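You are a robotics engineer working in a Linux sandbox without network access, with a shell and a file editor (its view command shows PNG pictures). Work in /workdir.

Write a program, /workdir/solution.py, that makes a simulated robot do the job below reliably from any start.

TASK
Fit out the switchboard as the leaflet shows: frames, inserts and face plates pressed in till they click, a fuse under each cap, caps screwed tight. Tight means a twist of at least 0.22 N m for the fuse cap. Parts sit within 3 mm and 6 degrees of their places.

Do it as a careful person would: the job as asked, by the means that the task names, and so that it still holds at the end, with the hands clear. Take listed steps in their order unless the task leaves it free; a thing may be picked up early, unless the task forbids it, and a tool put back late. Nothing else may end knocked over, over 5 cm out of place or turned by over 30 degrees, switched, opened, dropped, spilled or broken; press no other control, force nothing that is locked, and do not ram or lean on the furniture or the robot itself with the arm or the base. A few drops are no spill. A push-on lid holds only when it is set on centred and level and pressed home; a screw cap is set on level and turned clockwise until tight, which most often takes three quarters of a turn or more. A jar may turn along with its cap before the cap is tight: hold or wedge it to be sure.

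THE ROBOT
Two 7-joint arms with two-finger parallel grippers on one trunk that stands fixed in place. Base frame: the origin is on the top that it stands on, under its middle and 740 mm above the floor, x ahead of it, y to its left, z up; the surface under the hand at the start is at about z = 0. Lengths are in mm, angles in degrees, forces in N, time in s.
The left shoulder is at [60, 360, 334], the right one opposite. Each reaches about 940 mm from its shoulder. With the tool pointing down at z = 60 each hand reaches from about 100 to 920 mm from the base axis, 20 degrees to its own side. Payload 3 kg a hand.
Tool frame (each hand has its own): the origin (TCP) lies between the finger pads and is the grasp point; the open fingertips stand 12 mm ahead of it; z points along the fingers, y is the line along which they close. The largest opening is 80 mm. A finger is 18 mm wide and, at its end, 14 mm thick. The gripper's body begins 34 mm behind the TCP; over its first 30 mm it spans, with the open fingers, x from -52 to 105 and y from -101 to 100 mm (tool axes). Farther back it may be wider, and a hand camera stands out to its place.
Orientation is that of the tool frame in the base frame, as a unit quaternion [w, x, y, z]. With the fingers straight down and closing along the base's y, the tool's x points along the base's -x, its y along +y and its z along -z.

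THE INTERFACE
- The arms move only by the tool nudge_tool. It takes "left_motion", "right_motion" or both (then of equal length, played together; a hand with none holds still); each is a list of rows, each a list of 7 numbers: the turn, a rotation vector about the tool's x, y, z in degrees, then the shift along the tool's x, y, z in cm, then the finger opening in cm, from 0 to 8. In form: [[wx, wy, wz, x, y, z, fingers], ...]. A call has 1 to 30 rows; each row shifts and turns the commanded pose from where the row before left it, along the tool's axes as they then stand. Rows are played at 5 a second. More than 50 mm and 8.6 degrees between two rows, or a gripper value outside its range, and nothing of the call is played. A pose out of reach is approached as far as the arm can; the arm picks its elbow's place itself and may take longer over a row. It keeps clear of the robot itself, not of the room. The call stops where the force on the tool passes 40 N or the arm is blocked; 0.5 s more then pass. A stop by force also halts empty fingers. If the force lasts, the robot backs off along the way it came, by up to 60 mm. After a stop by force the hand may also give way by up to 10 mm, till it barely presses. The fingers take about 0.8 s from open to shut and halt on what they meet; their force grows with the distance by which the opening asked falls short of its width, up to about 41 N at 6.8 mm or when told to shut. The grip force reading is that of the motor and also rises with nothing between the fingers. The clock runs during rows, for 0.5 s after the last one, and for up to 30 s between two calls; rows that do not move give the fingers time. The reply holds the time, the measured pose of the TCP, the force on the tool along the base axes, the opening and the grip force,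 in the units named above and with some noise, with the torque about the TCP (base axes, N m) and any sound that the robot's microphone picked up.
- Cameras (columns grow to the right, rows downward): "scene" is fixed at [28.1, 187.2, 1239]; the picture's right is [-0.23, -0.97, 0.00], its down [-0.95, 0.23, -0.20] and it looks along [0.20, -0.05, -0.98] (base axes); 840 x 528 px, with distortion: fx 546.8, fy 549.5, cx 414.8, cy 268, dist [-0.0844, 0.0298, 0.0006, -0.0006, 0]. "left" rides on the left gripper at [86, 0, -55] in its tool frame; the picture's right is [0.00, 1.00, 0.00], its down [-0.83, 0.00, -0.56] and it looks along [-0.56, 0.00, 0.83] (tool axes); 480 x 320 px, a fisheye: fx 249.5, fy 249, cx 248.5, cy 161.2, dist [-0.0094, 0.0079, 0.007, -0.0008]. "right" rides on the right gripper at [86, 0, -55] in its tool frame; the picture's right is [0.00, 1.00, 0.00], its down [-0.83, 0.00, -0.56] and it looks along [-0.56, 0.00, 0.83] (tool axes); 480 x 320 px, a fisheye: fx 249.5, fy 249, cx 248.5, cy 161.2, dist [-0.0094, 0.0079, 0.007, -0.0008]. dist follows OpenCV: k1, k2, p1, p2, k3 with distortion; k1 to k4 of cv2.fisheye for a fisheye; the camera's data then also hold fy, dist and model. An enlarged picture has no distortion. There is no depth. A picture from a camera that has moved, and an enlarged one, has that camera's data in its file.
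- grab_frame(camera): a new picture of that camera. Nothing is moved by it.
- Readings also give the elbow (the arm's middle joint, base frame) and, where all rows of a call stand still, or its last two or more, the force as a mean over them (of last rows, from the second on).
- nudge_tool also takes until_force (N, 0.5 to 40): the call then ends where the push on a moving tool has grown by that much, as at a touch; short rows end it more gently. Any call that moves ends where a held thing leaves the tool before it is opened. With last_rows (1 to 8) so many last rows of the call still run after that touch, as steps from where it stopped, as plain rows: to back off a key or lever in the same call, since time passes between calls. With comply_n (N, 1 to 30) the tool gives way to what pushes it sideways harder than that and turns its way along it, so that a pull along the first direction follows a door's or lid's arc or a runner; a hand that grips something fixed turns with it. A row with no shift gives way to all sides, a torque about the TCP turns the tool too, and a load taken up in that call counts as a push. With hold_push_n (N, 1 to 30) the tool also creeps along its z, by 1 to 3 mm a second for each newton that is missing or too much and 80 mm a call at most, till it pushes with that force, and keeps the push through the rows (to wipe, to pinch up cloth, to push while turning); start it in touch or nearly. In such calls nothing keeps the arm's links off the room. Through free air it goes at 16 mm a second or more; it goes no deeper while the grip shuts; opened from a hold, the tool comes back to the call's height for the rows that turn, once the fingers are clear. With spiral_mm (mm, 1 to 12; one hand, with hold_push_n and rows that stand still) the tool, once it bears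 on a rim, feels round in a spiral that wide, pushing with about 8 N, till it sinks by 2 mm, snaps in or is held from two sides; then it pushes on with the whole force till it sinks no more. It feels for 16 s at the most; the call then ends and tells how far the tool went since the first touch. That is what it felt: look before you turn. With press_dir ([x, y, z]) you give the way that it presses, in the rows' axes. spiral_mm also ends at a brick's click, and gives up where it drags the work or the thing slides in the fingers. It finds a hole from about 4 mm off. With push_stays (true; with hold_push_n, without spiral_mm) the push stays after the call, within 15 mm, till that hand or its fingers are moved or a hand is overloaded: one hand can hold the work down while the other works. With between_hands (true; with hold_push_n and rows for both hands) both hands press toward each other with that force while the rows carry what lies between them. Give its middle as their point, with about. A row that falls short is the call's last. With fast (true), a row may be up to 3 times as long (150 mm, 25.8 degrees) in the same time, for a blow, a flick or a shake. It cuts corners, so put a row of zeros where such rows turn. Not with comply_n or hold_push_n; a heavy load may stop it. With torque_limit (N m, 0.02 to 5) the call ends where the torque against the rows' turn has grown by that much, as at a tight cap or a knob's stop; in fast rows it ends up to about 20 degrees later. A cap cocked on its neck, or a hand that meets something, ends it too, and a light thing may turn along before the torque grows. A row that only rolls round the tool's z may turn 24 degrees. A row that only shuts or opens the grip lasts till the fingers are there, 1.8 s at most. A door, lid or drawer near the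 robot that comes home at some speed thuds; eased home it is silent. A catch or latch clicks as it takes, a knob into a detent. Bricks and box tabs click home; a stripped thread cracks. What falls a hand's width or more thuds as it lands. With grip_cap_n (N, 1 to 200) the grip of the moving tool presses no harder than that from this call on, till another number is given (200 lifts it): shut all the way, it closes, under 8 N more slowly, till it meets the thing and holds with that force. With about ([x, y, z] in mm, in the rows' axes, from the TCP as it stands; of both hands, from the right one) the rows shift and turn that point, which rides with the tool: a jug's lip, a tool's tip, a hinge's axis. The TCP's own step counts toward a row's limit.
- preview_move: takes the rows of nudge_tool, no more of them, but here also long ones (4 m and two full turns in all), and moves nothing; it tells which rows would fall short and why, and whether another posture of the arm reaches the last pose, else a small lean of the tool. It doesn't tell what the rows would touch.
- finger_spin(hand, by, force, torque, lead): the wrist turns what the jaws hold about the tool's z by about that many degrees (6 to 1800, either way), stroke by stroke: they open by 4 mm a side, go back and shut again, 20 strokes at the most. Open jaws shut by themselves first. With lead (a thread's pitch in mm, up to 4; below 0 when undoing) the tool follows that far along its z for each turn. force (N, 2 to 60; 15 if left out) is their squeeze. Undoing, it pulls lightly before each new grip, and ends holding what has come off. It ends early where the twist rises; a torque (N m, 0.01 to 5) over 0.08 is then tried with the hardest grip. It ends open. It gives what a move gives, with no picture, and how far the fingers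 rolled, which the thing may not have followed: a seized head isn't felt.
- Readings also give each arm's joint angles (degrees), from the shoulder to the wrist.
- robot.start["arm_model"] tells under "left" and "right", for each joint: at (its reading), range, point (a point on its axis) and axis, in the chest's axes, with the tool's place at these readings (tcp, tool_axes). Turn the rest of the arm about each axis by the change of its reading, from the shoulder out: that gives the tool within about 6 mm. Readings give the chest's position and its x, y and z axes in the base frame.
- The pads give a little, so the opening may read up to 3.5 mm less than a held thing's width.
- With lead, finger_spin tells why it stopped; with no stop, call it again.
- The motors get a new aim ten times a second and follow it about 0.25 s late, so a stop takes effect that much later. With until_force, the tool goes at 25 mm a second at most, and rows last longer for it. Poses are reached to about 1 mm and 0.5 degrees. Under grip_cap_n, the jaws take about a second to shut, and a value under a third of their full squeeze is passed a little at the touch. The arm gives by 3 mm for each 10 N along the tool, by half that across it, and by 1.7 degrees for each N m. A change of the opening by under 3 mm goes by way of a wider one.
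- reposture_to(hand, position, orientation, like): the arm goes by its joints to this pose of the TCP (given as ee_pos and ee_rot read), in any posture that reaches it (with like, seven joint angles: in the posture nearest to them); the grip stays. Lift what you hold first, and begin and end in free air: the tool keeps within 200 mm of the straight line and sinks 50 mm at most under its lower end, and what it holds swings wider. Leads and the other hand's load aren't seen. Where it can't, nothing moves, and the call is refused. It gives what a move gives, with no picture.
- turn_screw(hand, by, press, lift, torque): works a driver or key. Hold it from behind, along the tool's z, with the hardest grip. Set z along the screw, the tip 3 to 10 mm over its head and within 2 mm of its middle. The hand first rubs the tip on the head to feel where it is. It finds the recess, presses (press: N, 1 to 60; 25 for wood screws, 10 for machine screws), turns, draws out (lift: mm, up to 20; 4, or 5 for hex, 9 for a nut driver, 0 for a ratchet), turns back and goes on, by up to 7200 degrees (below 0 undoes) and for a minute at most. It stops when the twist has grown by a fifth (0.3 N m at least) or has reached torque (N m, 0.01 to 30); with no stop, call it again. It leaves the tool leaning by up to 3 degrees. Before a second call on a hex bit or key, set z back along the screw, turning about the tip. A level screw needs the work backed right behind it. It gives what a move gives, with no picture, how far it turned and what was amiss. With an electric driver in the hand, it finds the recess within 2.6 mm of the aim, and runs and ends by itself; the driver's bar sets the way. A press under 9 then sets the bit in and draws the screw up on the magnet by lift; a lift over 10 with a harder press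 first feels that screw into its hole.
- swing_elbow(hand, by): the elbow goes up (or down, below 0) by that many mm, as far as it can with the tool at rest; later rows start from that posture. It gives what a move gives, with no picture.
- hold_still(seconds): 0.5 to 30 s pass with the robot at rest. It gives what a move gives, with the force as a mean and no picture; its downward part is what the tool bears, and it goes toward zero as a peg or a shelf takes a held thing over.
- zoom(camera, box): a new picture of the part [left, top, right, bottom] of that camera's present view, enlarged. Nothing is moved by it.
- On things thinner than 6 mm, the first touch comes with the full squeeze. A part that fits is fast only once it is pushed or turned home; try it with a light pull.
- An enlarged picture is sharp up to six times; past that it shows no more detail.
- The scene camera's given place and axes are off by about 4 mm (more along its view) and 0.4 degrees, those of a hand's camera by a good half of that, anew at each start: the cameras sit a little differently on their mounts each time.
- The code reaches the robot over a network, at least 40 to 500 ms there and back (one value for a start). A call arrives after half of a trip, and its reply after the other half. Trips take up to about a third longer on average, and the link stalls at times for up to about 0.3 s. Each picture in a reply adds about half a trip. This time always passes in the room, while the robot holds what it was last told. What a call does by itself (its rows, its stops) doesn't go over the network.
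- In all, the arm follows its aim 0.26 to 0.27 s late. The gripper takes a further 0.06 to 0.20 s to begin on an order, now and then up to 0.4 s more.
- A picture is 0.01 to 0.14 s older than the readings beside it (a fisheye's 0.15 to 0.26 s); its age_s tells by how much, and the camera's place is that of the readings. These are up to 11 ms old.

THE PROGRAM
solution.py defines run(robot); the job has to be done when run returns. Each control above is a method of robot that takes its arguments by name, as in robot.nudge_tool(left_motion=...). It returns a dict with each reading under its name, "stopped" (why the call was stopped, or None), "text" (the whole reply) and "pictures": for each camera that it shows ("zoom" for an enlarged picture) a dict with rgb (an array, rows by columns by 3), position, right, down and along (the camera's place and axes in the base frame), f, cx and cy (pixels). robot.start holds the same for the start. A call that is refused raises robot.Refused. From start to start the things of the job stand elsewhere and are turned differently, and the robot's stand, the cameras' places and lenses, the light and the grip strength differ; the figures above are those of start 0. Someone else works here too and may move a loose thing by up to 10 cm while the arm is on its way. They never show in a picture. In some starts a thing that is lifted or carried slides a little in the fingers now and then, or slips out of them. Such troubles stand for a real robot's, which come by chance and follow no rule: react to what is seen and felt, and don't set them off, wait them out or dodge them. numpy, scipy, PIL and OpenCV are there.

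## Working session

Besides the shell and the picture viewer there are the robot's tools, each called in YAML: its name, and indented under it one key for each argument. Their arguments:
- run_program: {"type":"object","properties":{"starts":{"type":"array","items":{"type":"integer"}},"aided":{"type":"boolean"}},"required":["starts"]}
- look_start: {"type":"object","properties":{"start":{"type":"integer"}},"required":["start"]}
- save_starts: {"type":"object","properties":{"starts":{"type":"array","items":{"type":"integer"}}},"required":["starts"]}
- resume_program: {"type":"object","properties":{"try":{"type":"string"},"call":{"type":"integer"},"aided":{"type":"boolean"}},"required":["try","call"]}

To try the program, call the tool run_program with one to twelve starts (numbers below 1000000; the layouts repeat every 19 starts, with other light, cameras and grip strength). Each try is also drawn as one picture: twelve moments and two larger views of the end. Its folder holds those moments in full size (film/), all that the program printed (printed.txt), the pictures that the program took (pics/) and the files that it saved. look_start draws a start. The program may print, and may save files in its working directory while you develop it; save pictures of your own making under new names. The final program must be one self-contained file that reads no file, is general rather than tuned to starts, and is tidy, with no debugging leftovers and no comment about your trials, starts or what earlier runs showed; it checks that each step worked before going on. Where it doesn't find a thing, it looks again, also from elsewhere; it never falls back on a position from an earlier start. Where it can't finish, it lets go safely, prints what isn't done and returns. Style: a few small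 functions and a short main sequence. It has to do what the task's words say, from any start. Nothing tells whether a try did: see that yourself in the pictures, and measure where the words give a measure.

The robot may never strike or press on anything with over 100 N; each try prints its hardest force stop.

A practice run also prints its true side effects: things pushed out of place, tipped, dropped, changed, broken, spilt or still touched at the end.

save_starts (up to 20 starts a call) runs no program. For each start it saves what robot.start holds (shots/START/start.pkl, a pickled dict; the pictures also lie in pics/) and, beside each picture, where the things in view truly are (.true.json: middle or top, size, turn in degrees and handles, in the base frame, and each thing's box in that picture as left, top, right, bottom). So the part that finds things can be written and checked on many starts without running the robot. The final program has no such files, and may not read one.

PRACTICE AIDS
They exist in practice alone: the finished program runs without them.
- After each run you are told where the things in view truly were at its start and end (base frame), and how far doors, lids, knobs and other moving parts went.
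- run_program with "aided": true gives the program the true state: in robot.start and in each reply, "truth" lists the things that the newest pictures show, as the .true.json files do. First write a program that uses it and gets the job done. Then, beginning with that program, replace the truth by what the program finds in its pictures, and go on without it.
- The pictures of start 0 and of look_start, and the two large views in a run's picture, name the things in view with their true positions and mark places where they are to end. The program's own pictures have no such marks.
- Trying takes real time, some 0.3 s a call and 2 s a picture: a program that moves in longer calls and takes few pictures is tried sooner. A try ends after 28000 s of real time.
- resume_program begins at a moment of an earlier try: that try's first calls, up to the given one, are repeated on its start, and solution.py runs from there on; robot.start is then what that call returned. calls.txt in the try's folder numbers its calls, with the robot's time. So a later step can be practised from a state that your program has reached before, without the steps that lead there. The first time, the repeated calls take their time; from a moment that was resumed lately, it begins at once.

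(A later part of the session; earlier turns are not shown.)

```bash
cd /workdir; cat dev/src/a_* dev/src/b_* dev/src/c_*
```

```text
"""Fits out the switchboard in the leaflet's order: frames, inserts, face plates, fuses, caps.

Every thing is a union of rounded prisms. The same shapes serve to find it in the hand cameras'
pictures, to measure how it sits in the fingers, and to keep the arms clear of it.
Lengths are in mm, angles in degrees, poses are 4 x 4 matrices in the base frame.
"""
from contextlib import suppress
from dataclasses import dataclass, field, replace
from functools import lru_cache
from itertools import product
from typing import NamedTuple

import cv2
import numpy as np
from scipy.optimize import least_squares
from scipy.sparse.csgraph import shortest_path
from scipy.spatial.distance import cdist
from scipy.spatial.transform import Rotation

inv = np.linalg.inv


class Trouble(Exception):
    """A step did not work out."""


# ---------------------------------------------------------------- poses and shapes

def move(x=0., y=0., z=0., rx=0., ry=0., rz=0.):
    """The pose (or array of poses) with this shift and this rotation vector."""
    v = np.stack(np.broadcast_arrays(x, y, z, rx, ry, rz), -1)
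    pose = np.tile(np.eye(4), (*v.shape[:-1], 1, 1))
    pose[..., :3, :3] = Rotation.from_rotvec(v[..., 3:], degrees=True).as_matrix()
    pose[..., :3, 3] = v[..., :3]
    return pose


def unmove(pose):
    return np.r_[pose[:3, 3], Rotation.from_matrix(pose[:3, :3]).as_rotvec(degrees=True)]


def apply(pose, points):
    return points @ pose[..., :3, :3].swapaxes(-1, -2) + pose[..., None, :3, 3]


def unit(v):
    return v / np.linalg.norm(v, axis=-1, keepdims=True)


def dot(a, b):
    return (a * b).sum(-1)


class Prism(NamedTuple):
    """An upright prism with rounded corners. A shape is a tuple of them, added or cut out from above in turn."""
    length: float
    width: float
    bottom: float
    top: float
    radius: float = 0.
    x: float = 0.
    y: float = 0.
    hole: bool = False


def disc(diameter, bottom, top, **place):
    return Prism(diameter, diameter, bottom, top, diameter / 2, **place)


def depth(shape, points):
    """Signed distance from a shape to points in its frame."""
    total = np.full(points.shape[:-1], np.inf)
    for p in shape:
        a = abs(points[..., 0] - p.x) - p.length / 2 + p.radius
        b = abs(points[..., 1] - p.y) - p.width / 2 + p.radius
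        side = np.hypot(a.clip(0), b.clip(0)) + np.maximum(a, b).clip(None, 0) - p.radius
        end = np.maximum(p.bottom - points[..., 2], -np.inf if p.hole else points[..., 2] - p.top)
        d = np.hypot(side.clip(0), end.clip(0)) + np.maximum(side, end).clip(None, 0)
        total = np.maximum(total, -d) if p.hole else np.minimum(total, d)
    return total


@lru_cache(None)
def outline(p, z, step=4.):
    """Points round a prism at height z, and the normals that point out of the material there."""
    rows = []
    a, b = p.length / 2 - p.radius, p.width / 2 - p.radius
    for s in (1, -1):
        rows += [(t, s * b, 0, s) for t in np.linspace(-a, a, int(2 * a / step) + 2)[1:-1]]
        rows += [(s * a, t, s, 0) for t in np.linspace(-b, b, int(2 * b / step) + 2)[1:-1]]
    n = 4 * int(np.sqrt(p.radius) * 6 / step + 1)
    for t in (np.arange(n) + .5) * 2 * np.pi / n:
        rows.append((np.sign(np.cos(t)) * a, np.sign(np.sin(t)) * b, np.cos(t), np.sin(t)))
    x, y, nx, ny = np.array(rows).T
    normals = np.stack([nx, ny, 0 * nx], 1)
    return np.stack([x + p.x, y + p.y, 0 * x + z], 1) + p.radius * normals, -normals if p.hole else normals


def ring(x, y, radius, z=0):
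    return apply(move(x, y, z), outline(disc(2 * radius, 0, 0), 0, 10)[0])


@lru_cache(None)
def cloud(shape):
    """Points that fill a shape closely enough to test it for collisions."""
    points = []
    for p in solids(shape):
        spread = lambda middle, size, step: middle + np.linspace(-.5, .5, int(size / step) + 2) * size
        grid = np.array(list(product(spread(p.x, p.length, 14), spread(p.y, p.width, 14),
                                     spread((p.top + p.bottom) / 2, p.top - p.bottom, 30))))
        points += [grid[depth([p], grid) < .01], outline(p, p.bottom, 14)[0], outline(p, p.top, 14)[0]]
    points = np.unique(np.vstack(points).round(1), axis=0)
    return points[depth(shape, points) < .2]


def solids(shape):
    return tuple(p for p in shape if not p.hole)


@dataclass(eq=False)
class Thing:
    shape: tuple
    pose: np.ndarray = field(default_factory=move)

    @property
    def corners(self):
        return apply(self.pose, bounds(self.shape))

    @property
    def middle(self):
        return self.corners.mean(0)

    @property
    def points(self):
        return apply(self.pose, cloud(self.shape))

    def distance(self, points, reach=40.):
        """Distance to points in the base frame, counted no farther than reach."""
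        corners = self.corners
        near = ((points > corners.min(0) - reach) & (points < corners.max(0) + reach)).all(-1)
        found = np.full(near.shape, reach)
        if near.any():
            found[near] = depth(self.shape, apply(inv(self.pose), points[near])).clip(None, reach)
        return found


@lru_cache(None)
def bounds(shape):
    low = np.min([(p.x - p.length / 2, p.y - p.width / 2, p.bottom) for p in solids(shape)], 0)
    high = np.max([(p.x + p.length / 2, p.y + p.width / 2, p.top) for p in solids(shape)], 0)
    return np.array(list(product(*zip(low, high))))


# ---------------------------------------------------------------- the things of the job

BOXES = (86, 0, -86)
SLOTS = (24.5, 0, -24.5)
HOLDERS = ((38, -178.1), (-38, -178.1))
BOARD = (Prism(155, 352, 0, 12, 3, y=-45.7),
         *(p for y in BOXES for p in (
             Prism(116, 72, 12, 52.1, 8, y=y), Prism(110, 65.6, 15, 52.1, 5, y=y, hole=True),
             *(Prism(14, 13, 12, 52.1, 2, x, y) for x in (48.5, -48.5)),
             *(disc(5.7, 40, 52.1, x=x, y=y, hole=True) for x in (48, -48)))),
         *(p for x, y in HOLDERS for p in (
             Prism(44, 44, 12, 34, 4, x, y), disc(23, 34, 46, x=x, y=y), disc(12.6, 24, 46, x=x, y=y, hole=True))),
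         *(Prism(22, 22, 0, 3, y=y) for y in (141.3, -232.7)))
LEAFLET = tuple(Prism(200 - 11 * k, 425, 0, 20 * k + 20, x=5.5 * k) for k in range(14))
MAST = (disc(112, 0, 70, x=-6), Prism(205, 58, 55, 104, 8, x=-25), Prism(80, 60, 104, 800, 30, x=-22),
        Prism(220, 220, 800, 1000, 30, x=-100))
ARM_FOOT = (Prism(222, 192, 0, 25, 60, x=-38), Prism(200, 150, 25, 100, 65, x=-30), disc(126, 100, 190))
WALL = (Prism(200, 4000, 0, 2000, x=100),)

SHAPES = {
    'frame': (Prism(108, 56, 8, 11, 6), Prism(82, 45, 0, 8), *(Prism(78, 4, 11, 14, y=y) for y in (26, -26)),
              *(Prism(20.7, 40.7, -1, 11, x=x, hole=True) for x in SLOTS)),
    'insert': (Prism(23.3, 45, 16, 25, 1.5), Prism(19.6, 39.6, 0, 16)),
    'plate': (Prism(120, 74, 0, 9, 7), Prism(73.2, 46, -1, 9, hole=True)),
    'fuse': (disc(12, 0, 36),),
    'cap': (disc(34, 0, 30),),
    'stand': (Prism(84, 36, 0, 20, 2), *(disc(13, 4, 20, x=x, hole=True) for x in (22, -22)))}


class Rest(NamedTuple):
    """A way in which a part can rest on the table: its pose over the footprint that pictures then show."""
    kind: str
    footprint: tuple
    pose: np.ndarray = move()


RESTS = (Rest('frame', SHAPES['frame'][:1] + SHAPES['frame'][4:]), Rest('plate', SHAPES['plate']),
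         Rest('insert', SHAPES['insert'][:1]), Rest('cap', (disc(34, 8, 30),)), Rest('fuse', (disc(12, 14, 28),)),
         Rest('fuse', (Prism(32, 12, 4, 8),), move(-18, 0, 6, ry=90)), Rest('stand', (Prism(84, 36, 14, 20),)))


@dataclass(eq=False)
class Part(Thing):
    """colour is that of its top beside the table's: strength, hue, lightness, and the darkness of marks on it."""
    kind: str = ''
    score: float = 0.
    colour: tuple = (0, 0, 0, 0)

    @property
    def name(self):
        strength, hue, light, marks = self.colour
        if self.kind == 'frame':
            return 'green frame' if hue < -.28 else 'grey frame' if light > 0 else 'black frame'
        if self.kind == 'insert':
            return ('pilot lamp' if hue > .3 else 'bell push' if strength > .1 else 'blank' if light < -.3
                    else 'socket' if marks > .5 else 'switch')
        return self.kind

    @property
    def round(self):
        return self.kind in ('fuse', 'cap')


# ---------------------------------------------------------------- the arms' kinematics

LOW = np.array([-164, -99, -164, 6, -164, -33, -209.])
HIGH = np.array([164, 99, 164, 174, 164, 179, 119.])
EASY = np.array([15, 0, 0, 130, 0, 55, -45.])
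PARKED = np.array([0, -20, 0, 100, 0, 85, 0.])
LINKS = [(0, 334, 0), (0, 0, -90), (0, 316, 90), (82.5, 0, 90), (-82.5, 384, -90), (0, 0, 90), (88, 0, 90)]
MIRROR = {'right': np.eye(4), 'left': np.diag([1., -1, 1, 1])}
FOOT = np.array([60, -360, 0.])
TIP = 12.3
DOWN = move(rx=180)
CAMERA = move(86, 0, -55, ry=-34.2) @ move(rz=90)
# Balls that wrap the links: link, centre in its frame, radius. The first seven are shoulder and upper arm.
BALLS = np.array([
    (0, 0, 0, -130, 62), (0, 0, 0, -65, 68), (0, 0, 70, 0, 64), (0, 0, -70, 0, 64),
    (1, 0, -70, 0, 66), (1, 0, -135, 0, 62), (1, 0, -200, 0, 62),
    (2, 0, 0, -70, 62), (3, 0, 0, 55, 60), (3, 0, 0, -55, 60), (3, -75, 55, 0, 62), (3, -82, 115, 0, 62),
    (4, 0, 0, -210, 62), (4, 0, 50, -150, 50), (4, 0, -50, -150, 50), (4, 0, 75, -80, 42), (4, 0, -75, -80, 42),
    (4, 0, 70, 0, 58), (4, 0, -70, 0, 58), (5, 0, 0, 0, 60), (5, 88, 35, 0, 54), (5, 88, -10, 0, 54),
    (6, 0, 0, 70, 52), (6, 0, 60, 75, 32), (6, 0, -60, 75, 32)])


def forward(side, q):
    """The tool's pose and the centres of the links' balls, for one or many sets of joint readings."""
    angles = np.radians(q * [1, 1, 1, -1, 1, -1, 1] + [0, 0, 0, 0, 0, 180, 0])
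    pose, frames = move(*FOOT), []
    for (a, d, twist), angle in zip(LINKS, np.degrees(np.moveaxis(angles, -1, 0))):
        pose = pose @ move(a, rx=twist) @ move(z=d, rz=angle)
        frames.append(MIRROR[side] @ pose)
    frames = np.stack(frames, -3)
    balls = apply(frames[..., BALLS[:, 0], :, :], BALLS[:, None, 1:4])[..., 0, :]
    return frames[..., 6, :, :] @ move(z=207, rz=180) @ MIRROR[side], balls


def postures(side, tool):
    """All joint readings that give this tool pose, with the last joint in steps of 1.5 degrees."""
    tool = MIRROR[side] @ tool @ MIRROR[side]
    q7, bend, flip = (g.ravel() for g in np.meshgrid(np.radians(np.arange(LOW[6], HIGH[6], 1.5)), [1, -1], [1, -1]))
    mix = lambda a, u, b, v: a[:, None] * u + b[:, None] * v
    turn = lambda u, v, axis: np.arctan2(dot(np.cross(u, v), axis), dot(u, v))
    z7, x6 = tool[:3, 2], mix(-np.cos(q7), tool[:3, 0], np.sin(q7), tool[:3, 1])
    wrist = tool[:3, 3] - 207 * z7 - 88 * x6 - FOOT - [0, 0, 334]
    upper, fore = np.hypot(316, 82.5), np.hypot(384, 82.5)
    with np.errstate(invalid='ignore'):
        q4 = (np.arctan2(82.5, 316) + np.arctan2(82.5, 384)
              + np.arccos((dot(wrist, wrist) - upper ** 2 - fore ** 2) / (2 * upper * fore)))
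        along, a, b = 384 + 316 * np.cos(q4) + 82.5 * np.sin(q4), dot(wrist, x6), wrist @ z7
        q6 = np.arctan2(a, b) + bend * np.arccos(along / np.hypot(a, b))
    z5 = mix(np.sin(q6), x6, np.cos(q6), z7)
    x4 = unit(along[:, None] * z5 - wrist)
    z3, x3 = mix(-np.sin(q4), x4, np.cos(q4), z5), mix(np.cos(q4), x4, np.sin(q4), z5)
    q1, q2 = np.arctan2(flip * z3[:, 1], flip * z3[:, 0]), flip * np.arccos(z3[:, 2].clip(-1, 1))
    q3 = turn(np.stack([np.cos(q1) * np.cos(q2), np.sin(q1) * np.cos(q2), -np.sin(q2)], 1), x3, z3)
    q5 = turn(x4, mix(-np.cos(q6), x6, np.sin(q6), z7), z5)
    q = np.degrees(np.stack([q1, q2, q3, q4, q5, (q6 + np.pi / 2) % (2 * np.pi) - np.pi / 2, q7], 1))
    return q[((q > LOW + 2) & (q < HIGH - 2)).all(1)]


def strain(q):
    """How awkward a posture is: far from an easy one, or near the joints' limits."""
    room = np.minimum(q - LOW, HIGH - q)
    return (((q - EASY) * [.4, .3, .8, .3, 1, .3, .25]) ** 2 + 12 * (18 - room).clip(0) ** 2).sum(-1) / 1000


def nearest(side, tool, like):
    """The posture for this tool pose that is nearest to a given one, or None if all are far from it."""
    q = postures(side, tool)
    change = np.linalg.norm(q - like, axis=1)
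    return q[change.argmin()] if len(q) and change.min() < 60 else None


@lru_cache(None)
def hand(opening):
    """The gripper's shape in the tool frame; the finger tips come first."""
    tips = [Prism(18, 14, -9, TIP, y=s * (opening / 2 + 7)) for s in (1, -1)]
    roots = [Prism(21, 26, -34, -9, y=s * (opening / 2 + 13)) for s in (1, -1)]
    return (*tips, *roots, Prism(58, 208, -107, -33, 16), Prism(30, 56, -87, -45, x=-45), Prism(84, 46, -95, -40, x=69))
```

```bash
cd /workdir; cat dev/src/d_* dev/src/e_*
```

```text
# ---------------------------------------------------------------- finding things by their footprints

class Picture:
    """An enlarged (distortion-free) picture. fix is the camera's offset from where it is said to be."""

    def __init__(self, data, fix, fingers, wood=None):
        self.said = move(*data['position'])
        self.said[:3, :3] = Rotation.from_matrix(np.stack([data['right'], data['down'], data['along']], 1)).as_matrix()
        self.fix, self.fingers = fix, fingers
        self.focal, self.centre = data['f'], np.array([data['cx'], data['cy']]) - .5
        self.rgb = cv2.GaussianBlur(data['rgb'].astype(np.float32), (0, 0), .8)
        self.shade = np.sqrt(self.rgb) * 16
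        r, g, b = np.moveaxis(np.log(self.rgb + 8), -1, 0)
        tint = np.stack([r - g, g - b], -1)
        if wood is None:
            middle = self.plan(tint, np.arange(200, 600, 4.), np.arange(-400, 400, 4.), 0)
            wood = np.median(middle[(middle > [.03, .2]).all(-1)], 0)
        alike = np.linalg.norm(tint - wood, axis=-1) < .07
        self.wood = np.median(tint[alike], 0) if alike.mean() > .1 else wood
        red, yellow = unit(self.wood)
        strength, hue = (tint - self.wood) @ [red, yellow], (tint - self.wood) @ [yellow, -red]
        odd = np.hypot(hue / np.where(hue > 0, .1, .22), strength / np.where(strength < 0, .16, .3))
        light, weight = (r + g + b) / 3, (odd < .7) + np.float32(1e-4)
        bright = (light - cv2.blur(light * weight, (161, 161)) / cv2.blur(weight, (161, 161))).clip(0)
        odd = np.hypot(odd / (cv2.dilate(odd, np.ones((7, 7))) / 2.5).clip(1), bright / .42)
        self.colour = np.stack([strength, hue, light], -1).astype(np.float32)
        self.table = (2.5 - 2 * odd).clip(0, 1).astype(np.float32)
        self.red = ((hue - .03) / .04).clip(0, 1).astype(np.float32)
        self.blue = ((-.5 - strength) * 8 + .5).clip(0, 1).astype(np.float32)
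        self.slopes = lru_cache(None)(self.slopes)

    def slopes(self, sigma):
        """The products of the picture's slopes (xx, xy, yy) at this blur."""
        gx, gy = np.gradient(cv2.GaussianBlur(self.shade, (0, 0), sigma) * (sigma + 1), axis=(1, 0))
        return np.stack([dot(gx, gx), dot(gx, gy), dot(gy, gy)], -1)

    @property
    def pose(self):
        return self.said @ self.fix

    def project(self, points):
        ray = apply(inv(self.pose), points)
        return ray[..., :2] / ray[..., 2:].clip(1) * self.focal + self.centre

    def holds(self, points):
        pixels = self.project(points)
        return ((pixels > 6) & (pixels < np.array(self.rgb.shape[1::-1]) - 7)).all(-1)

    @staticmethod
    def sample(image, pixels):
        pixels = pixels.astype(np.float32)
        return cv2.remap(image, pixels[..., 0], pixels[..., 1], cv2.INTER_LINEAR)

    def at(self, image, points):
        return self.sample(image, self.project(points)[None])[0] if points.ndim == 2 else self.sample(image, self.project(points))

    def plan(self, image, x, y, z):
        """An image of this picture laid out on the level z, with x down its rows and y along them."""
        return self.at(image, np.stack(np.broadcast_arrays(x[:, None], y, z), -1))


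@lru_cache(None)
def stencil(footprint, step, yaw, rim):
    """Weights that give the mean of a plan round a footprint less its mean on it."""
    half = int((np.linalg.norm(bounds(footprint)[:, :2], axis=1).max() + rim + 2 * step) / step)
    ticks = np.arange(-half, half + 1) * step
    points = np.stack(np.broadcast_arrays(ticks[:, None], ticks, 0.), -1)
    tall, points = [p._replace(bottom=-999, top=999) for p in footprint], apply(move(rz=-yaw), points)
    inside, away = (-depth(tall, points) / step + .2).clip(0, 1), depth(tall[:1], points) - 1.5
    around = (away / step + .5).clip(0, 1) * ((rim - away) / step + .5).clip(0, 1)
    return (around / around.sum() - inside / inside.sum()).astype(np.float32)


def match_footprint(footprint, bare, x, y, yaws, least=.5, rim=5):
    """Poses where a footprint is covered and bare table lies round it, as (score, pose), best first."""
    best, turn = np.zeros_like(bare), np.zeros_like(bare)
    for yaw in yaws:
        score = cv2.filter2D(bare, -1, stencil(footprint, round(x[1] - x[0]), yaw, rim))
        turn[score > best] = yaw
        best = np.maximum(best, score)
    peaks = np.argwhere((best == cv2.dilate(best, np.ones((11, 11)))) & (best > least))
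    return sorted(((best[i, j], move(x[i], y[j], rz=turn[i, j])) for i, j in peaks), key=lambda m: -m[0])


# ---------------------------------------------------------------- measuring things by their edges

@lru_cache(None)
def rims(shape):
    """Points on a shape's level edges, their directions, and a point of free air beside each."""
    found = []
    for p in shape:
        step = np.clip(min(p.length, p.width) / 14, 1.5, 4)
        for z, inward in ((p.top, -.5), (p.bottom, .5))[:1 if p.hole else 2]:
            points, normals = outline(p, z, step)
            beside = points + [0, 0, inward]
            real = (depth(shape, beside + .5 * normals) > 0) & (depth(shape, beside - .5 * normals) < 0)
            found.append(np.stack([points, np.cross(normals, [0, 0, 1]), points + .3 * normals + [0, 0, .3]])[:, real])
    return np.concatenate(found, 1)


def flanks(shape, eye):
    """The same for the upright edges that bound each prism as it is seen from the eye."""
    found = []
    for p in solids(shape):
        points, normals = outline(p, 0, .3)
        ray, middle = unit(points[:, :2] - eye[:2]), [p.x, p.y] - eye[:2]
        bearing = ray[:, 0] * middle[1] - ray[:, 1] * middle[0]
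        if depth([p._replace(bottom=-999, top=999)], eye) > 0:
            for k, z in product((bearing.argmin(), bearing.argmax()), np.arange(p.bottom + 2, p.top - 1, 2)):
                found.append([points[k] + [0, 0, z], [0, 0, 1], points[k] + .3 * normals[k] + [0, 0, z]])
    return np.reshape(found, (-1, 3, 3)).swapaxes(0, 1)


class Sight:
    """The edges of a thing that a picture can show, with other things in the way."""

    def __init__(self, picture, thing, others=()):
        eye = picture.pose[:3, 3]
        points, ways, air = np.concatenate([rims(thing.shape), flanks(thing.shape, unmove(inv(thing.pose) @ picture.pose)[:3])], 1)
        pixels, shown = picture.project(apply(thing.pose, points)), picture.holds(apply(thing.pose, points))
        air = apply(thing.pose, air[shown])[:, None]
        rays = air + unit(eye - air) * np.geomspace(1, 130, 50)[:, None]
        shown[shown] = np.min([t.distance(rays, 3.).min(1) for t in (thing, picture.fingers, *others)], 0) > .05
        self.picture, self.points = picture, points[shown]
        self.along = unit(picture.project(apply(thing.pose, points + .1 * ways)) - pixels)[shown]
        self.across = self.along[:, ::-1] * [1, -1]
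        self.scale = picture.focal / np.median(apply(inv(picture.pose) @ thing.pose, self.points)[:, 2]) if shown.any() else 1.

    def pixels(self, poses):
        return self.picture.project(apply(poses, self.points))

    def support(self, poses, blur):
        """How much of the edges the picture bears out (0 to 1), with the thing at each of these poses."""
        some = slice(None, None, len(self.points) // 160 + 1)
        slopes = self.picture.slopes(max(round(blur * self.scale * 2) / 2, .5))
        xx, xy, yy = np.moveaxis(self.picture.at(slopes, apply(poses, self.points[some])), -1, 0)
        nx, ny = self.across[some].T.astype(np.float32)
        across = np.sqrt((xx * nx * nx + 2 * xy * nx * ny + yy * ny * ny).clip(0))
        return (across / (np.sqrt(xx + yy) + 6) * across / np.sqrt(xx + yy + 1e-6)).mean(-1)

    def match(self, pose, reach):
        """For each edge point the nearest clear edge within reach, in pixels, and its weight."""
        pixels, span = self.pixels(pose), max(2., reach * self.scale)
        ticks = np.arange(-np.ceil(span) - 1, np.ceil(span) + 1.1, .5)
        lines = pixels[:, None] + ticks[:, None] * self.across[:, None]
        profile = sum(self.picture.sample(self.picture.shade, lines + k * self.along[:, None]) for k in (-2, 0, 2)) / 3
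        slope, ticks = np.linalg.norm(profile[:, 2:] - profile[:, :-2], axis=2), ticks[2:-2]
        before, here, after = slope[:, :-2], slope[:, 1:-1], slope[:, 2:]
        merit = np.sqrt(here) * (here >= np.maximum(before, after)) * np.exp(-(ticks / span) ** 2)
        best = np.arange(len(pixels)), merit.argmax(1)
        a, b, c = before[best], here[best], after[best]
        offset = ticks[best[1]] + .25 * ((a - c) / np.minimum(a - 2 * b + c, -1e-6)).clip(-1, 1)
        return pixels + offset[:, None] * self.across, (merit[best] > 0) * np.minimum(1, b / 10)


def search(sight, pose, pivot, span, step):
    """The best pose on a grid that reaches span (shifts, then turns, about the pivot's axes) to both sides."""
    local = inv(pivot) @ pose
    size = np.linalg.norm(apply(local, sight.points), axis=1).max()
    steps = [step] * 3 + [np.degrees(step / size)] * 3
    axes = [np.linspace(-s, s, 2 * int(np.ceil(s / d)) + 1) if s >= 1 else [0] for s, d in zip(span, steps)]
    poses = pivot @ move(*np.array(list(product(*axes))).T) @ local
    return poses[sight.support(poses, step / 2).argmax()]


def settle(sights, poses, pivot, spread):
    """The move of things as a group, expected within spread about the pivot, that lays their edges on the picture's."""
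    x, motion = np.zeros(6), lambda x: pivot @ move(*x) @ inv(pivot)
    for reach in (1.5, 1., .6, .6):
        matches = [sight.match(motion(x) @ pose, reach) for sight, pose in zip(sights, poses)]

        def misses(x):
            return np.concatenate([dot(s.pixels(motion(x) @ pose) - pixels, s.across) / s.scale * weight / (reach / 3)
                                   for s, pose, (pixels, weight) in zip(sights, poses, matches)])

        for _ in range(3):
            miss = misses(x)
            slopes = np.array([(misses(x + d) - miss) / 1e-3 for d in np.eye(6) * 1e-3])
            trust, pull = .2 / (1 + miss ** 2), 1 / np.square(spread).clip(1e-4)
            x = x - np.linalg.solve(slopes * trust @ slopes.T + np.diag(pull), slopes @ (trust * miss) + pull * x)
    return motion(x)


def measure(picture, thing, others, pivot, span):
    """Where a thing is, within span of where it was thought to be, and how well the picture bears that out."""
    pose, span = thing.pose, np.array(span)
    for step, limit in ((np.clip(span[0] / 4, .8, 2), span), (.8, np.minimum(span, 2.4))):
        sight = Sight(picture, Thing(thing.shape, pose), others)
        if len(sight.points) < 12:
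            return thing.pose, 0.
        pose = search(sight, pose, pivot, limit, step)
    pose = settle([sight], [pose], pivot, np.minimum(span, 2)) @ pose
    return pose, sight.support(pose[None], .3)[0]
# ---------------------------------------------------------------- keeping track of the room

def overlap(a, b):
    """Whether two things stand over the same bit of table."""
    sunk = lambda a, b: Thing(solids(b.shape), b.pose).distance(a.points * [1, 1, 0] + [0, 0, 5]).min()
    return np.linalg.norm(a.middle - b.middle) < 140 and min(sunk(a, b), sunk(b, a)) < -2


def colour_of(picture, part):
    face = bounds(part.shape)[-1] * {'frame': (.85, .5, .8), 'plate': (.8, .5, 1)}.get(part.kind, (.5, .7, 1))
    strength, hue, light = np.median(picture.at(picture.colour, apply(part.pose, face * [
        (x, y, 1) for x in (1, -1) for y in (1, .8, -.8, -1)])), 0)
    darkest = picture.at(picture.colour, apply(part.pose, face * [(0, y, 1) for y in np.arange(-1, 1, .05)]))[:, 2].min()
    around = np.vstack([ring(*part.middle[:2], np.hypot(*face[:2]) + away) for away in (25, 35, 45)])
    around = around[picture.at(picture.table, around) > .8]
    wood = np.median(picture.at(picture.colour, around)[:, 2]) if len(around) > 5 else -np.inf
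    return strength, hue, light - wood, light - darkest


def spot(picture, x, y, reach):
    """All that has the footprint of a part within reach of a point of the table."""
    for rest in RESTS:
        face = rest.footprint[0]
        bare = 1 - picture.red if rest.kind == 'stand' else np.maximum(picture.table, picture.blue)
        step = int(np.clip(min(face.length, face.width) / 8, 2, 4))
        ticks = np.arange(-reach - face.length, reach + face.length, step)
        plan = np.maximum(*(picture.plan(bare, x + ticks, y + ticks, z) for z in (face.bottom, face.top)))
        yaws = (0,) if face.length == 2 * face.radius else range(0, 180, 10 if face.length > 60 else 15)
        for score, pose in match_footprint(rest.footprint, plan, x + ticks, y + ticks, yaws):
            if abs(pose[:2, 3] - [x, y]).max() < reach:
                yield Part(SHAPES[rest.kind], pose @ rest.pose, rest.kind, score)


def slack(part, shift, turn):
    """The pivot and the span for measuring a part that rests on the table."""
    return move(*part.middle), (shift, shift, 0, 0, 0, 0 if part.round and part.pose[2, 2] > .9 else turn)


def confirm(picture, part, screens):
    """Check a footprint against the picture's edges and take its colour; False if it is hidden or no part."""
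    rays = np.linspace(part.corners, picture.pose[:3, 3], 150)
    if (not picture.holds(part.corners).all() or picture.fingers.distance(rays).min() < 0
            or any(screen.distance(rays.mean(1)).min() < 2 for screen in screens)):
        return False
    sight = Sight(picture, part)
    part.pose = search(sight, part.pose, *slack(part, 4, 9), 1.)
    part.score *= sight.support(part.pose[None], .5)[0]
    part.colour = colour_of(picture, part)
    return part.score > .35 and (part.kind != 'fuse' or part.colour[2] > -.3)


class Room:
    """All that stands on and round the table. Hands travel above the level floor.

    trail lists the places where parts were last had or seen, mishaps the tool poses of grasps that failed.
    """

    def __init__(self):
        self.fixed = [Thing(MAST), *(Thing(ARM_FOOT, MIRROR[side] @ move(*FOOT)) for side in MIRROR)]
        self.loose, self.fitted, self.board, self.table, self.floor = [], [], None, None, LEAFLET[-1].top
        self.trail, self.mishaps = [], []

    def __iter__(self):
        return iter(self.fixed + self.fitted + self.loose)

    def find_table(self, pictures):
        """Find the table's corners; walls may stand behind its far edge and beside its left one."""
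        x, y = np.arange(-100, 1100, 5.), np.arange(-1200, 1200, 5.)
        top = np.max([p.plan(p.table, x, y, 0) for p in pictures], 0) > .5
        rows, columns = np.nonzero(cv2.morphologyEx(top.astype(np.uint8), cv2.MORPH_OPEN, np.ones((11, 11))))
        if len(rows) < top.size / 8:
            raise Trouble('the table is not to be seen')
        self.table = np.array([[x[0], y[columns.min()]], [x[rows.max()], y[columns.max()]]])
        far, left = self.table[1] + 20
        self.fixed += [Thing(WALL, move(far)), Thing(WALL, move(0, left, rz=90))]

    def find_furniture(self, pictures):
        """Find the board and the leaflet; False if the pictures do not show both."""
        x, y = (np.arange(low, high, 4.) for low, high in self.table.T)
        blue = np.max([p.plan(p.blue, x, y, 12) for p in pictures], 0)
        bare = np.max([p.plan(p.table, x, y, 3) for p in pictures], 0)
        base = (BOARD[0], *(p._replace(hole=True) for p in solids(BOARD) if p.bottom == 12))
        boards = match_footprint(base, 1 - blue, x, y, range(0, 360, 3), .3, 12)
        leaflets = match_footprint(LEAFLET[:1], bare, x, y, range(-44, 45, 2), .3, 20)
        if boards and leaflets:
            board = Thing(BOARD, boards[0][1])
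            picture = max(pictures, key=lambda p: len(Sight(p, board).points))
            board.pose = measure(picture, board, (), board.pose, (12, 16, 0, 0, 0, 2))[0]
            self.board, self.floor = board, SHAPES['cap'][0].top
            self.fixed += [board, Thing(tuple(p._replace(length=p.length + 12, width=p.width + 12) for p in LEAFLET), leaflets[0][1])]
        return self.board is not None

    def has_place_for(self, part):
        foot = part.middle * [1, 1, 0]
        return (((foot[:2] > self.table[0]) & (foot[:2] < self.table[1])).all()
                and min(thing.distance(foot) for thing in self.fixed) > 2)

    def update(self, picture, x, y, reach):
        """Note the loose parts that a picture shows round a point, forget those that are gone, and return the former."""
        self.loose = [p for p in self.loose if picture.at(picture.table, p.points).mean() < .9 or p.kind == 'stand']
        seen = []
        for part in filter(self.has_place_for, spot(picture, x, y, reach)):
            if confirm(picture, part, [p for p in seen if part.kind == 'fuse' != p.kind and p.score > .45]):
                seen.append(part)
        rank = lambda part: part.score + bounds(part.shape)[-1, 1] / 100
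        for part in sorted(seen, key=rank, reverse=True):
            rivals = [p for p in self.loose if overlap(p, part)]
            for twin in (p for p in rivals if p.kind == part.kind and np.linalg.norm(p.middle - part.middle) < 8):
                twin.colour = part.colour = min(twin.colour, part.colour, key=lambda colour: colour[2])
            if all(rank(part) > rank(p) - .2 * (p.kind == part.kind and p not in seen) for p in rivals):
                self.loose = [p for p in self.loose if p not in rivals] + [part]
        return [part for part in seen if part in self.loose]

    def gap(self, thing):
        """Least distance between a thing and all in the room."""
        points = thing.points
        return min(*(other.distance(points, 20.).min() for other in self),
                   *(thing.distance(part.points, 20.).min() for part in self.fitted + self.loose))
```

```bash
cd /workdir; cat dev/src/f_* dev/src/g_*
```

```text
# ---------------------------------------------------------------- moving an arm

TRAVEL_GAP = 14


class Arm:
    """One arm with its gripper and camera. While it works, the other one is parked."""

    def __init__(self, robot, side, room):
        self.robot, self.side, self.room, self.other = robot, side, room, None
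        self.opening, self.load, self.camera_fix, self.wood, self.heard = 80., None, move(), None, ''
        self.read(robot.start)
        self.aim = self.tool

    def read(self, reply):
        w, x, y, z = reply[self.side + '_ee_rot']
        self.tool = move(*reply[self.side + '_ee_pos'], *Rotation.from_quat([x, y, z, w]).as_rotvec(degrees=True))
        self.joints = np.array(reply[self.side + '_joint angles'])
        self.width = reply[self.side + '_grip_width']
        self.heard += ''.join(line for line in reply['text'].splitlines() if 'heard' in line)
        return reply

    @property
    def parked(self):
        return abs(self.joints - PARKED).max() < 15

    def neighbour(self):
        """The other arm's hand and balls, as they will stand when this arm moves."""
        tool, balls = forward(self.other.side, PARKED if self.parked else self.other.joints)
        return Thing(hand(80), tool), balls

    def hand_gap(self, tools):
        """Least distance of the hand and its load from all else, at each of these tool poses."""
        points = cloud(hand(round(self.width)))
        points = apply(tools, points if self.load is None else np.vstack([points, self.load.points]))
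        other_hand, other_balls = self.neighbour()
        gaps = [thing.distance(points) for thing in (*self.room, other_hand)]
        gaps.append((cdist(points.reshape(-1, 3), other_balls) - BALLS[:, 4] - 3).min(1).reshape(gaps[0].shape))
        return np.min([*gaps, 10 + (points[..., 2] - self.room.floor) / 3], (0, -1))

    def link_gap(self, q):
        """Least distance of the links from the room, the other arm and their own hand, for each posture."""
        tools, balls = forward(self.side, q)
        other_hand, other_balls = self.neighbour()
        radii, apart = BALLS[:, 4], lambda a, b: np.linalg.norm(a[..., None, :] - b[..., None, :, :], axis=-1)
        gaps = [thing.distance(balls, 100.) for thing in (*self.room.fixed, other_hand)]
        room = np.min([*gaps, balls[..., 2] - 36, (apart(balls, other_balls) - radii - 3).min(-1)], 0) - radii
        wrist = apart(balls[:, 13:], balls[:, :7]) - radii[13:, None] - radii[:7]
        gripper = depth(hand(80), apply(inv(tools), balls[:, :13])) - radii[:13]
        return np.min([room[:, 4:].min(1), wrist.min((1, 2)), gripper.min(1)], 0)

    def reach(self, first, *later):
        """The easiest clear posture for a tool pose from which the later ones are reached too, as (cost, posture)."""
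        q = postures(self.side, first)
        if len(q):
            gap = self.link_gap(q)
            cost = strain(q) + (30 - gap).clip(0) * .3 + np.linalg.norm(q - self.joints, axis=1) / 150
            for k in [k for k in np.argsort(cost) if gap[k] > 4][:24:4]:
                chain = [nearest(self.side, tool, q[k]) for tool in later]
                if all(c is not None and self.link_gap(c[None])[0] > 4 for c in chain):
                    return cost[k] + sum(strain(c) - strain(q[k]) for c in chain) / 2 + 2 * self.parked, q[k]
        return np.inf, None

    def travel_gap(self, q):
        return np.minimum(self.link_gap(q), self.hand_gap(forward(self.side, q)[0]))

    def route(self, goal):
        """Postures that lead to the goal by straight, clear moves of the joints."""
        ends = np.array([self.joints, goal])
        raised = [nearest(self.side, move(x, 0, z) @ forward(self.side, q)[0], q)
                  for q in ends for x, z in ((0, 50), (0, 120), (0, 200), (60, 20), (100, 100))]
        random = np.random.default_rng(0)
        stray = random.permutation(np.linspace(*ends, 40)) * .7 + PARKED * .3 + random.normal(0, 22, (40, 7))
        nodes = np.array([*ends, *(q for q in raised if q is not None), PARKED, *stray.clip(LOW + 10, HIGH - 10)])
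        need = self.travel_gap(nodes)
        keep = (need > TRAVEL_GAP) | (np.arange(len(nodes)) < 2)
        nodes, need = nodes[keep], need[keep].clip(None, TRAVEL_GAP + 3) - 3
        cost, tested = cdist(nodes, nodes) + 30, set()
        while True:
            length, before = shortest_path(cost, indices=1, return_predecessors=True)
            if np.isinf(length[0]):
                raise Trouble(f'no clear way for the {self.side} arm')
            path = [0]
            while path[-1] != 1:
                path.append(before[path[-1]])
            legs = [leg for leg in zip(path, path[1:]) if leg not in tested]
            if not legs:
                return nodes[path]
            a, b = legs[0]
            tested.add((a, b))
            steps = int(abs(nodes[a] - nodes[b]).max() / 2.5) + 3
            if (self.travel_gap(np.linspace(nodes[a], nodes[b], steps)) < np.linspace(need[a], need[b], steps)).any():
                cost[a, b] = cost[b, a] = 0

    def travel(self, goal):
        """Go to a posture by a clear way."""
        if self.parked:
            self.other.park()
        path = self.route(goal)
        for a, b in zip(path, path[1:]):
            for q in np.linspace(a, b, int(abs(b - a).max() / 70) + 2)[1:]:
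                self.go(forward(self.side, q)[0], q)

    def park(self):
        if not self.parked:
            self.travel(PARKED)

    def go(self, tool, like=None):
        """Go straight to a tool pose, exactly."""
        x, y, z, w = Rotation.from_matrix(tool[:3, :3]).as_quat().tolist()
        try:
            stopped = self.read(self.robot.reposture_to(
                hand=self.side, position=tool[:3, 3].tolist(), orientation=[w, x, y, z],
                like=(self.joints if like is None else like).tolist()))['stopped']
        except self.robot.Refused as why:
            raise Trouble(f'the {self.side} arm refused a move: {why}')
        self.aim = self.tool if stopped else tool
        self.check_load()
        if stopped:
            raise Trouble(f'the {self.side} arm was stopped: {stopped}')

    def check_load(self):
        if self.load and self.width < 6:
            name, self.load = self.load.name, None
            self.room.trail.append(self.tool[:2, 3])
            raise Trouble(f'the {name} slipped out of the fingers')

    def play(self, rows, **options):
        return self.read(self.robot.nudge_tool(**{self.side + '_motion': rows}, **options))

    def rise(self, height, step=20., **options):
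        """Move straight up, or down if height is below 0; True if the move was cut short."""
        count = int(np.clip(np.ceil(abs(height) / step), 1, 30))
        row = [0, 0, 0, *(self.aim[2, :3] * height / count / 10).tolist(), self.opening / 10]
        stopped = self.play([row] * count, **options)['stopped']
        self.aim = move(z=self.tool[2, 3] - self.aim[2, 3] if stopped else height) @ self.aim
        return bool(stopped)

    def lower(self, level, force, step=1.):
        """Move down until the TCP is at this level or the hand meets this force; how far above the level it ends."""
        self.rise(level - self.aim[2, 3], step, until_force=force)
        return self.tool[2, 3] - level

    def still(self, count=1):
        return [[0, 0, 0, 0, 0, 0, self.opening / 10]] * count

    def grip(self, opening):
        opening = float(np.clip(opening, 0, 80))
        if opening != self.opening:
            self.opening = opening
            self.play(self.still())

    def look(self, points):
        """An enlarged picture of the part of the hand camera's view that holds these points."""
        ray = apply(inv(self.tool @ CAMERA), points)
        pixels = 249 * np.arccos(unit(ray)[:, 2:]) * unit(ray[:, :2]) + [248, 161]
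        box = np.r_[(pixels.min(0) - 6).clip(0, [440, 280]), (pixels.max(0) + 6).clip(40, [480, 320])]
        data = self.robot.zoom(camera=self.side, box=box.astype(int).tolist())['pictures']['zoom']
        return Picture(data, self.camera_fix, Thing(hand(round(self.width))[:4], self.tool), self.wood)


# ---------------------------------------------------------------- looking round

def viewpoints(arm, x, y, height):
    """Postures from which the camera looks down on a point of the table, as (cost, posture)."""
    for lean, side in ((0, 0), *product((14, 28), range(0, 360, 60))):
        aside = move(x, y, rz=side) @ move(ry=lean) @ move(z=height, rz=-side)
        rays = np.linspace(np.vstack([ring(x, y, 30), ring(x, y, height / 3)]), aside[:3, 3], 20)
        for heading in range(0, 360, 60):
            tool = aside @ move(rz=heading) @ DOWN @ move(ry=22) @ move(*-CAMERA[:3, 3])
            yield lean / 4, tool, rays


def look_down(arms, x, y, height, radius):
    """A picture of the table round a point, taken with the least effort and the least in the way; or None."""
    best = np.inf, None, None
    for arm in arms:
        for cost, tool, rays in viewpoints(arm, x, y, height):
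            if cost + 2 < best[0] and arm.hand_gap(tool) > TRAVEL_GAP + 3:
                effort, q = arm.reach(tool)
                if cost + effort < best[0]:
                    balls = np.vstack([forward(arm.side, q)[1][:13], arm.neighbour()[1][:13]])
                    gaps = [thing.distance(rays) for thing in arm.room.fixed if thing is not arm.room.board]
                    gaps.append(cdist(rays.reshape(-1, 3), balls).min(1).reshape(gaps[0].shape) - 66)
                    best = min(best, (cost + effort + 25 * (np.min(gaps, (0, 1)) < 0).mean(), arm, q), key=lambda b: b[0])
    _, arm, q = best
    if arm is None:
        return None
    arm.travel(q)
    return arm.look(ring(x, y, radius))


def calibrate(arm, board):
    """Learn how the camera sits on the hand, and just where the board is, from looks at it from all sides."""
    sights, seen = [], []
    for heading, y in ((20, -60), (90, 40), (160, 60), (225, -20), (290, -60)):
        tool = board.pose @ move(0, y, 170, rz=heading) @ DOWN
        q = arm.reach(tool)[1]
        if q is not None and arm.hand_gap(tool) > TRAVEL_GAP + 3:
            arm.travel(q)
            picture = arm.look(ring(*tool[:2, 3], 110, 50))
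            pose, support = measure(picture, board, (), board.pose @ move(0, y, 50), (8, 8, 6, .5, .5, 1))
            if support > .45:
                sights.append(Sight(picture, Thing(BOARD, pose)))
                seen.append(pose)
    if len(seen) < 3:
        raise Trouble(f'the {arm.side} camera cannot make out the board')

    def misses(x):
        placed = board.pose @ move(x[6], x[7], rz=x[8])
        return np.concatenate([x / [4, 4, 4, .4, .4, .4, 9, 9, 1] * .2] + [
            (s.pixels(s.picture.said @ inv(move(*x[:6])) @ inv(s.picture.said) @ placed) - s.pixels(pose)).ravel()
            / s.scale / np.sqrt(len(s.points) / 4) for s, pose in zip(sights, seen)])

    x = least_squares(misses, np.zeros(9), diff_step=None).x
    arm.camera_fix, board.pose = move(*x[:6]), board.pose @ move(x[6], x[7], rz=x[8])


def survey(arms, room):
    """Find the table, the board, the leaflet and the loose parts."""
    for arm in arms:
        arm.rise(100)
    for arm in arms:
        arm.park()
    overviews = [arm.look(ring(350, arm.tool[1, 3] * .6, 800)) for arm in arms]
    room.find_table(overviews)
    columns, views = np.linspace(*room.table[:, 1] + [200, -200], 4), []
    for arm, overview, (outer, inner) in zip(arms, overviews, (columns[:1:-1], columns[:2])):
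        arm.wood = overview.wood
        for x, y in ((130, outer), (500, outer), (500, inner), (130, inner)):
            if picture := look_down([arm], x, y, 490, 260):
                views.append((arm, picture, x, y))
    for x, y in product((320, 650), np.linspace(columns[0], columns[-1], 3)):
        if room.find_furniture([view[1] for view in views]):
            break
        if picture := look_down(arms, x, y, 520, 300):
            views.append((arms[arms[0].parked], picture, x, y))
    else:
        raise Trouble('the board and the leaflet are not to be seen')
    for arm in arms[::-1]:
        calibrate(arm, room.board)
    for arm, picture, x, y in views:
        picture.fix = arm.camera_fix
        room.update(picture, x, y, 270)


def find(arms, room, name, cost):
    """A loose part of this name, freshly seen from above; of several, that of the least cost."""
    places = [np.array(p) for p in product((0, 220, 440, 660), np.linspace(*room.table[:, 1] + [130, -130], 6))]
    for _ in range(len(places)):
        known = min((p for p in room.loose if p.name == name), key=cost, default=None)
        if known:
            (x, y), height = known.middle[:2], 350
            room.trail.append(known.middle[:2])
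        else:
            places.sort(key=lambda place: -cdist([place], room.trail[-3:] or [FOOT[:2] * [1, -1]]).min())
            (x, y), height = places.pop(), 420
        picture = look_down(arms, x, y, height, height / 2)
        seen = room.update(picture, x, y, height / 2) if picture else []
        if known in room.loose:
            room.loose.remove(known)
        seen = [p for p in seen if p.name == name and np.linalg.norm(p.middle[:2] - [x, y]) < 40]
        if seen:
            return min(seen, key=cost)
    raise Trouble(f'no {name} is to be seen')
```

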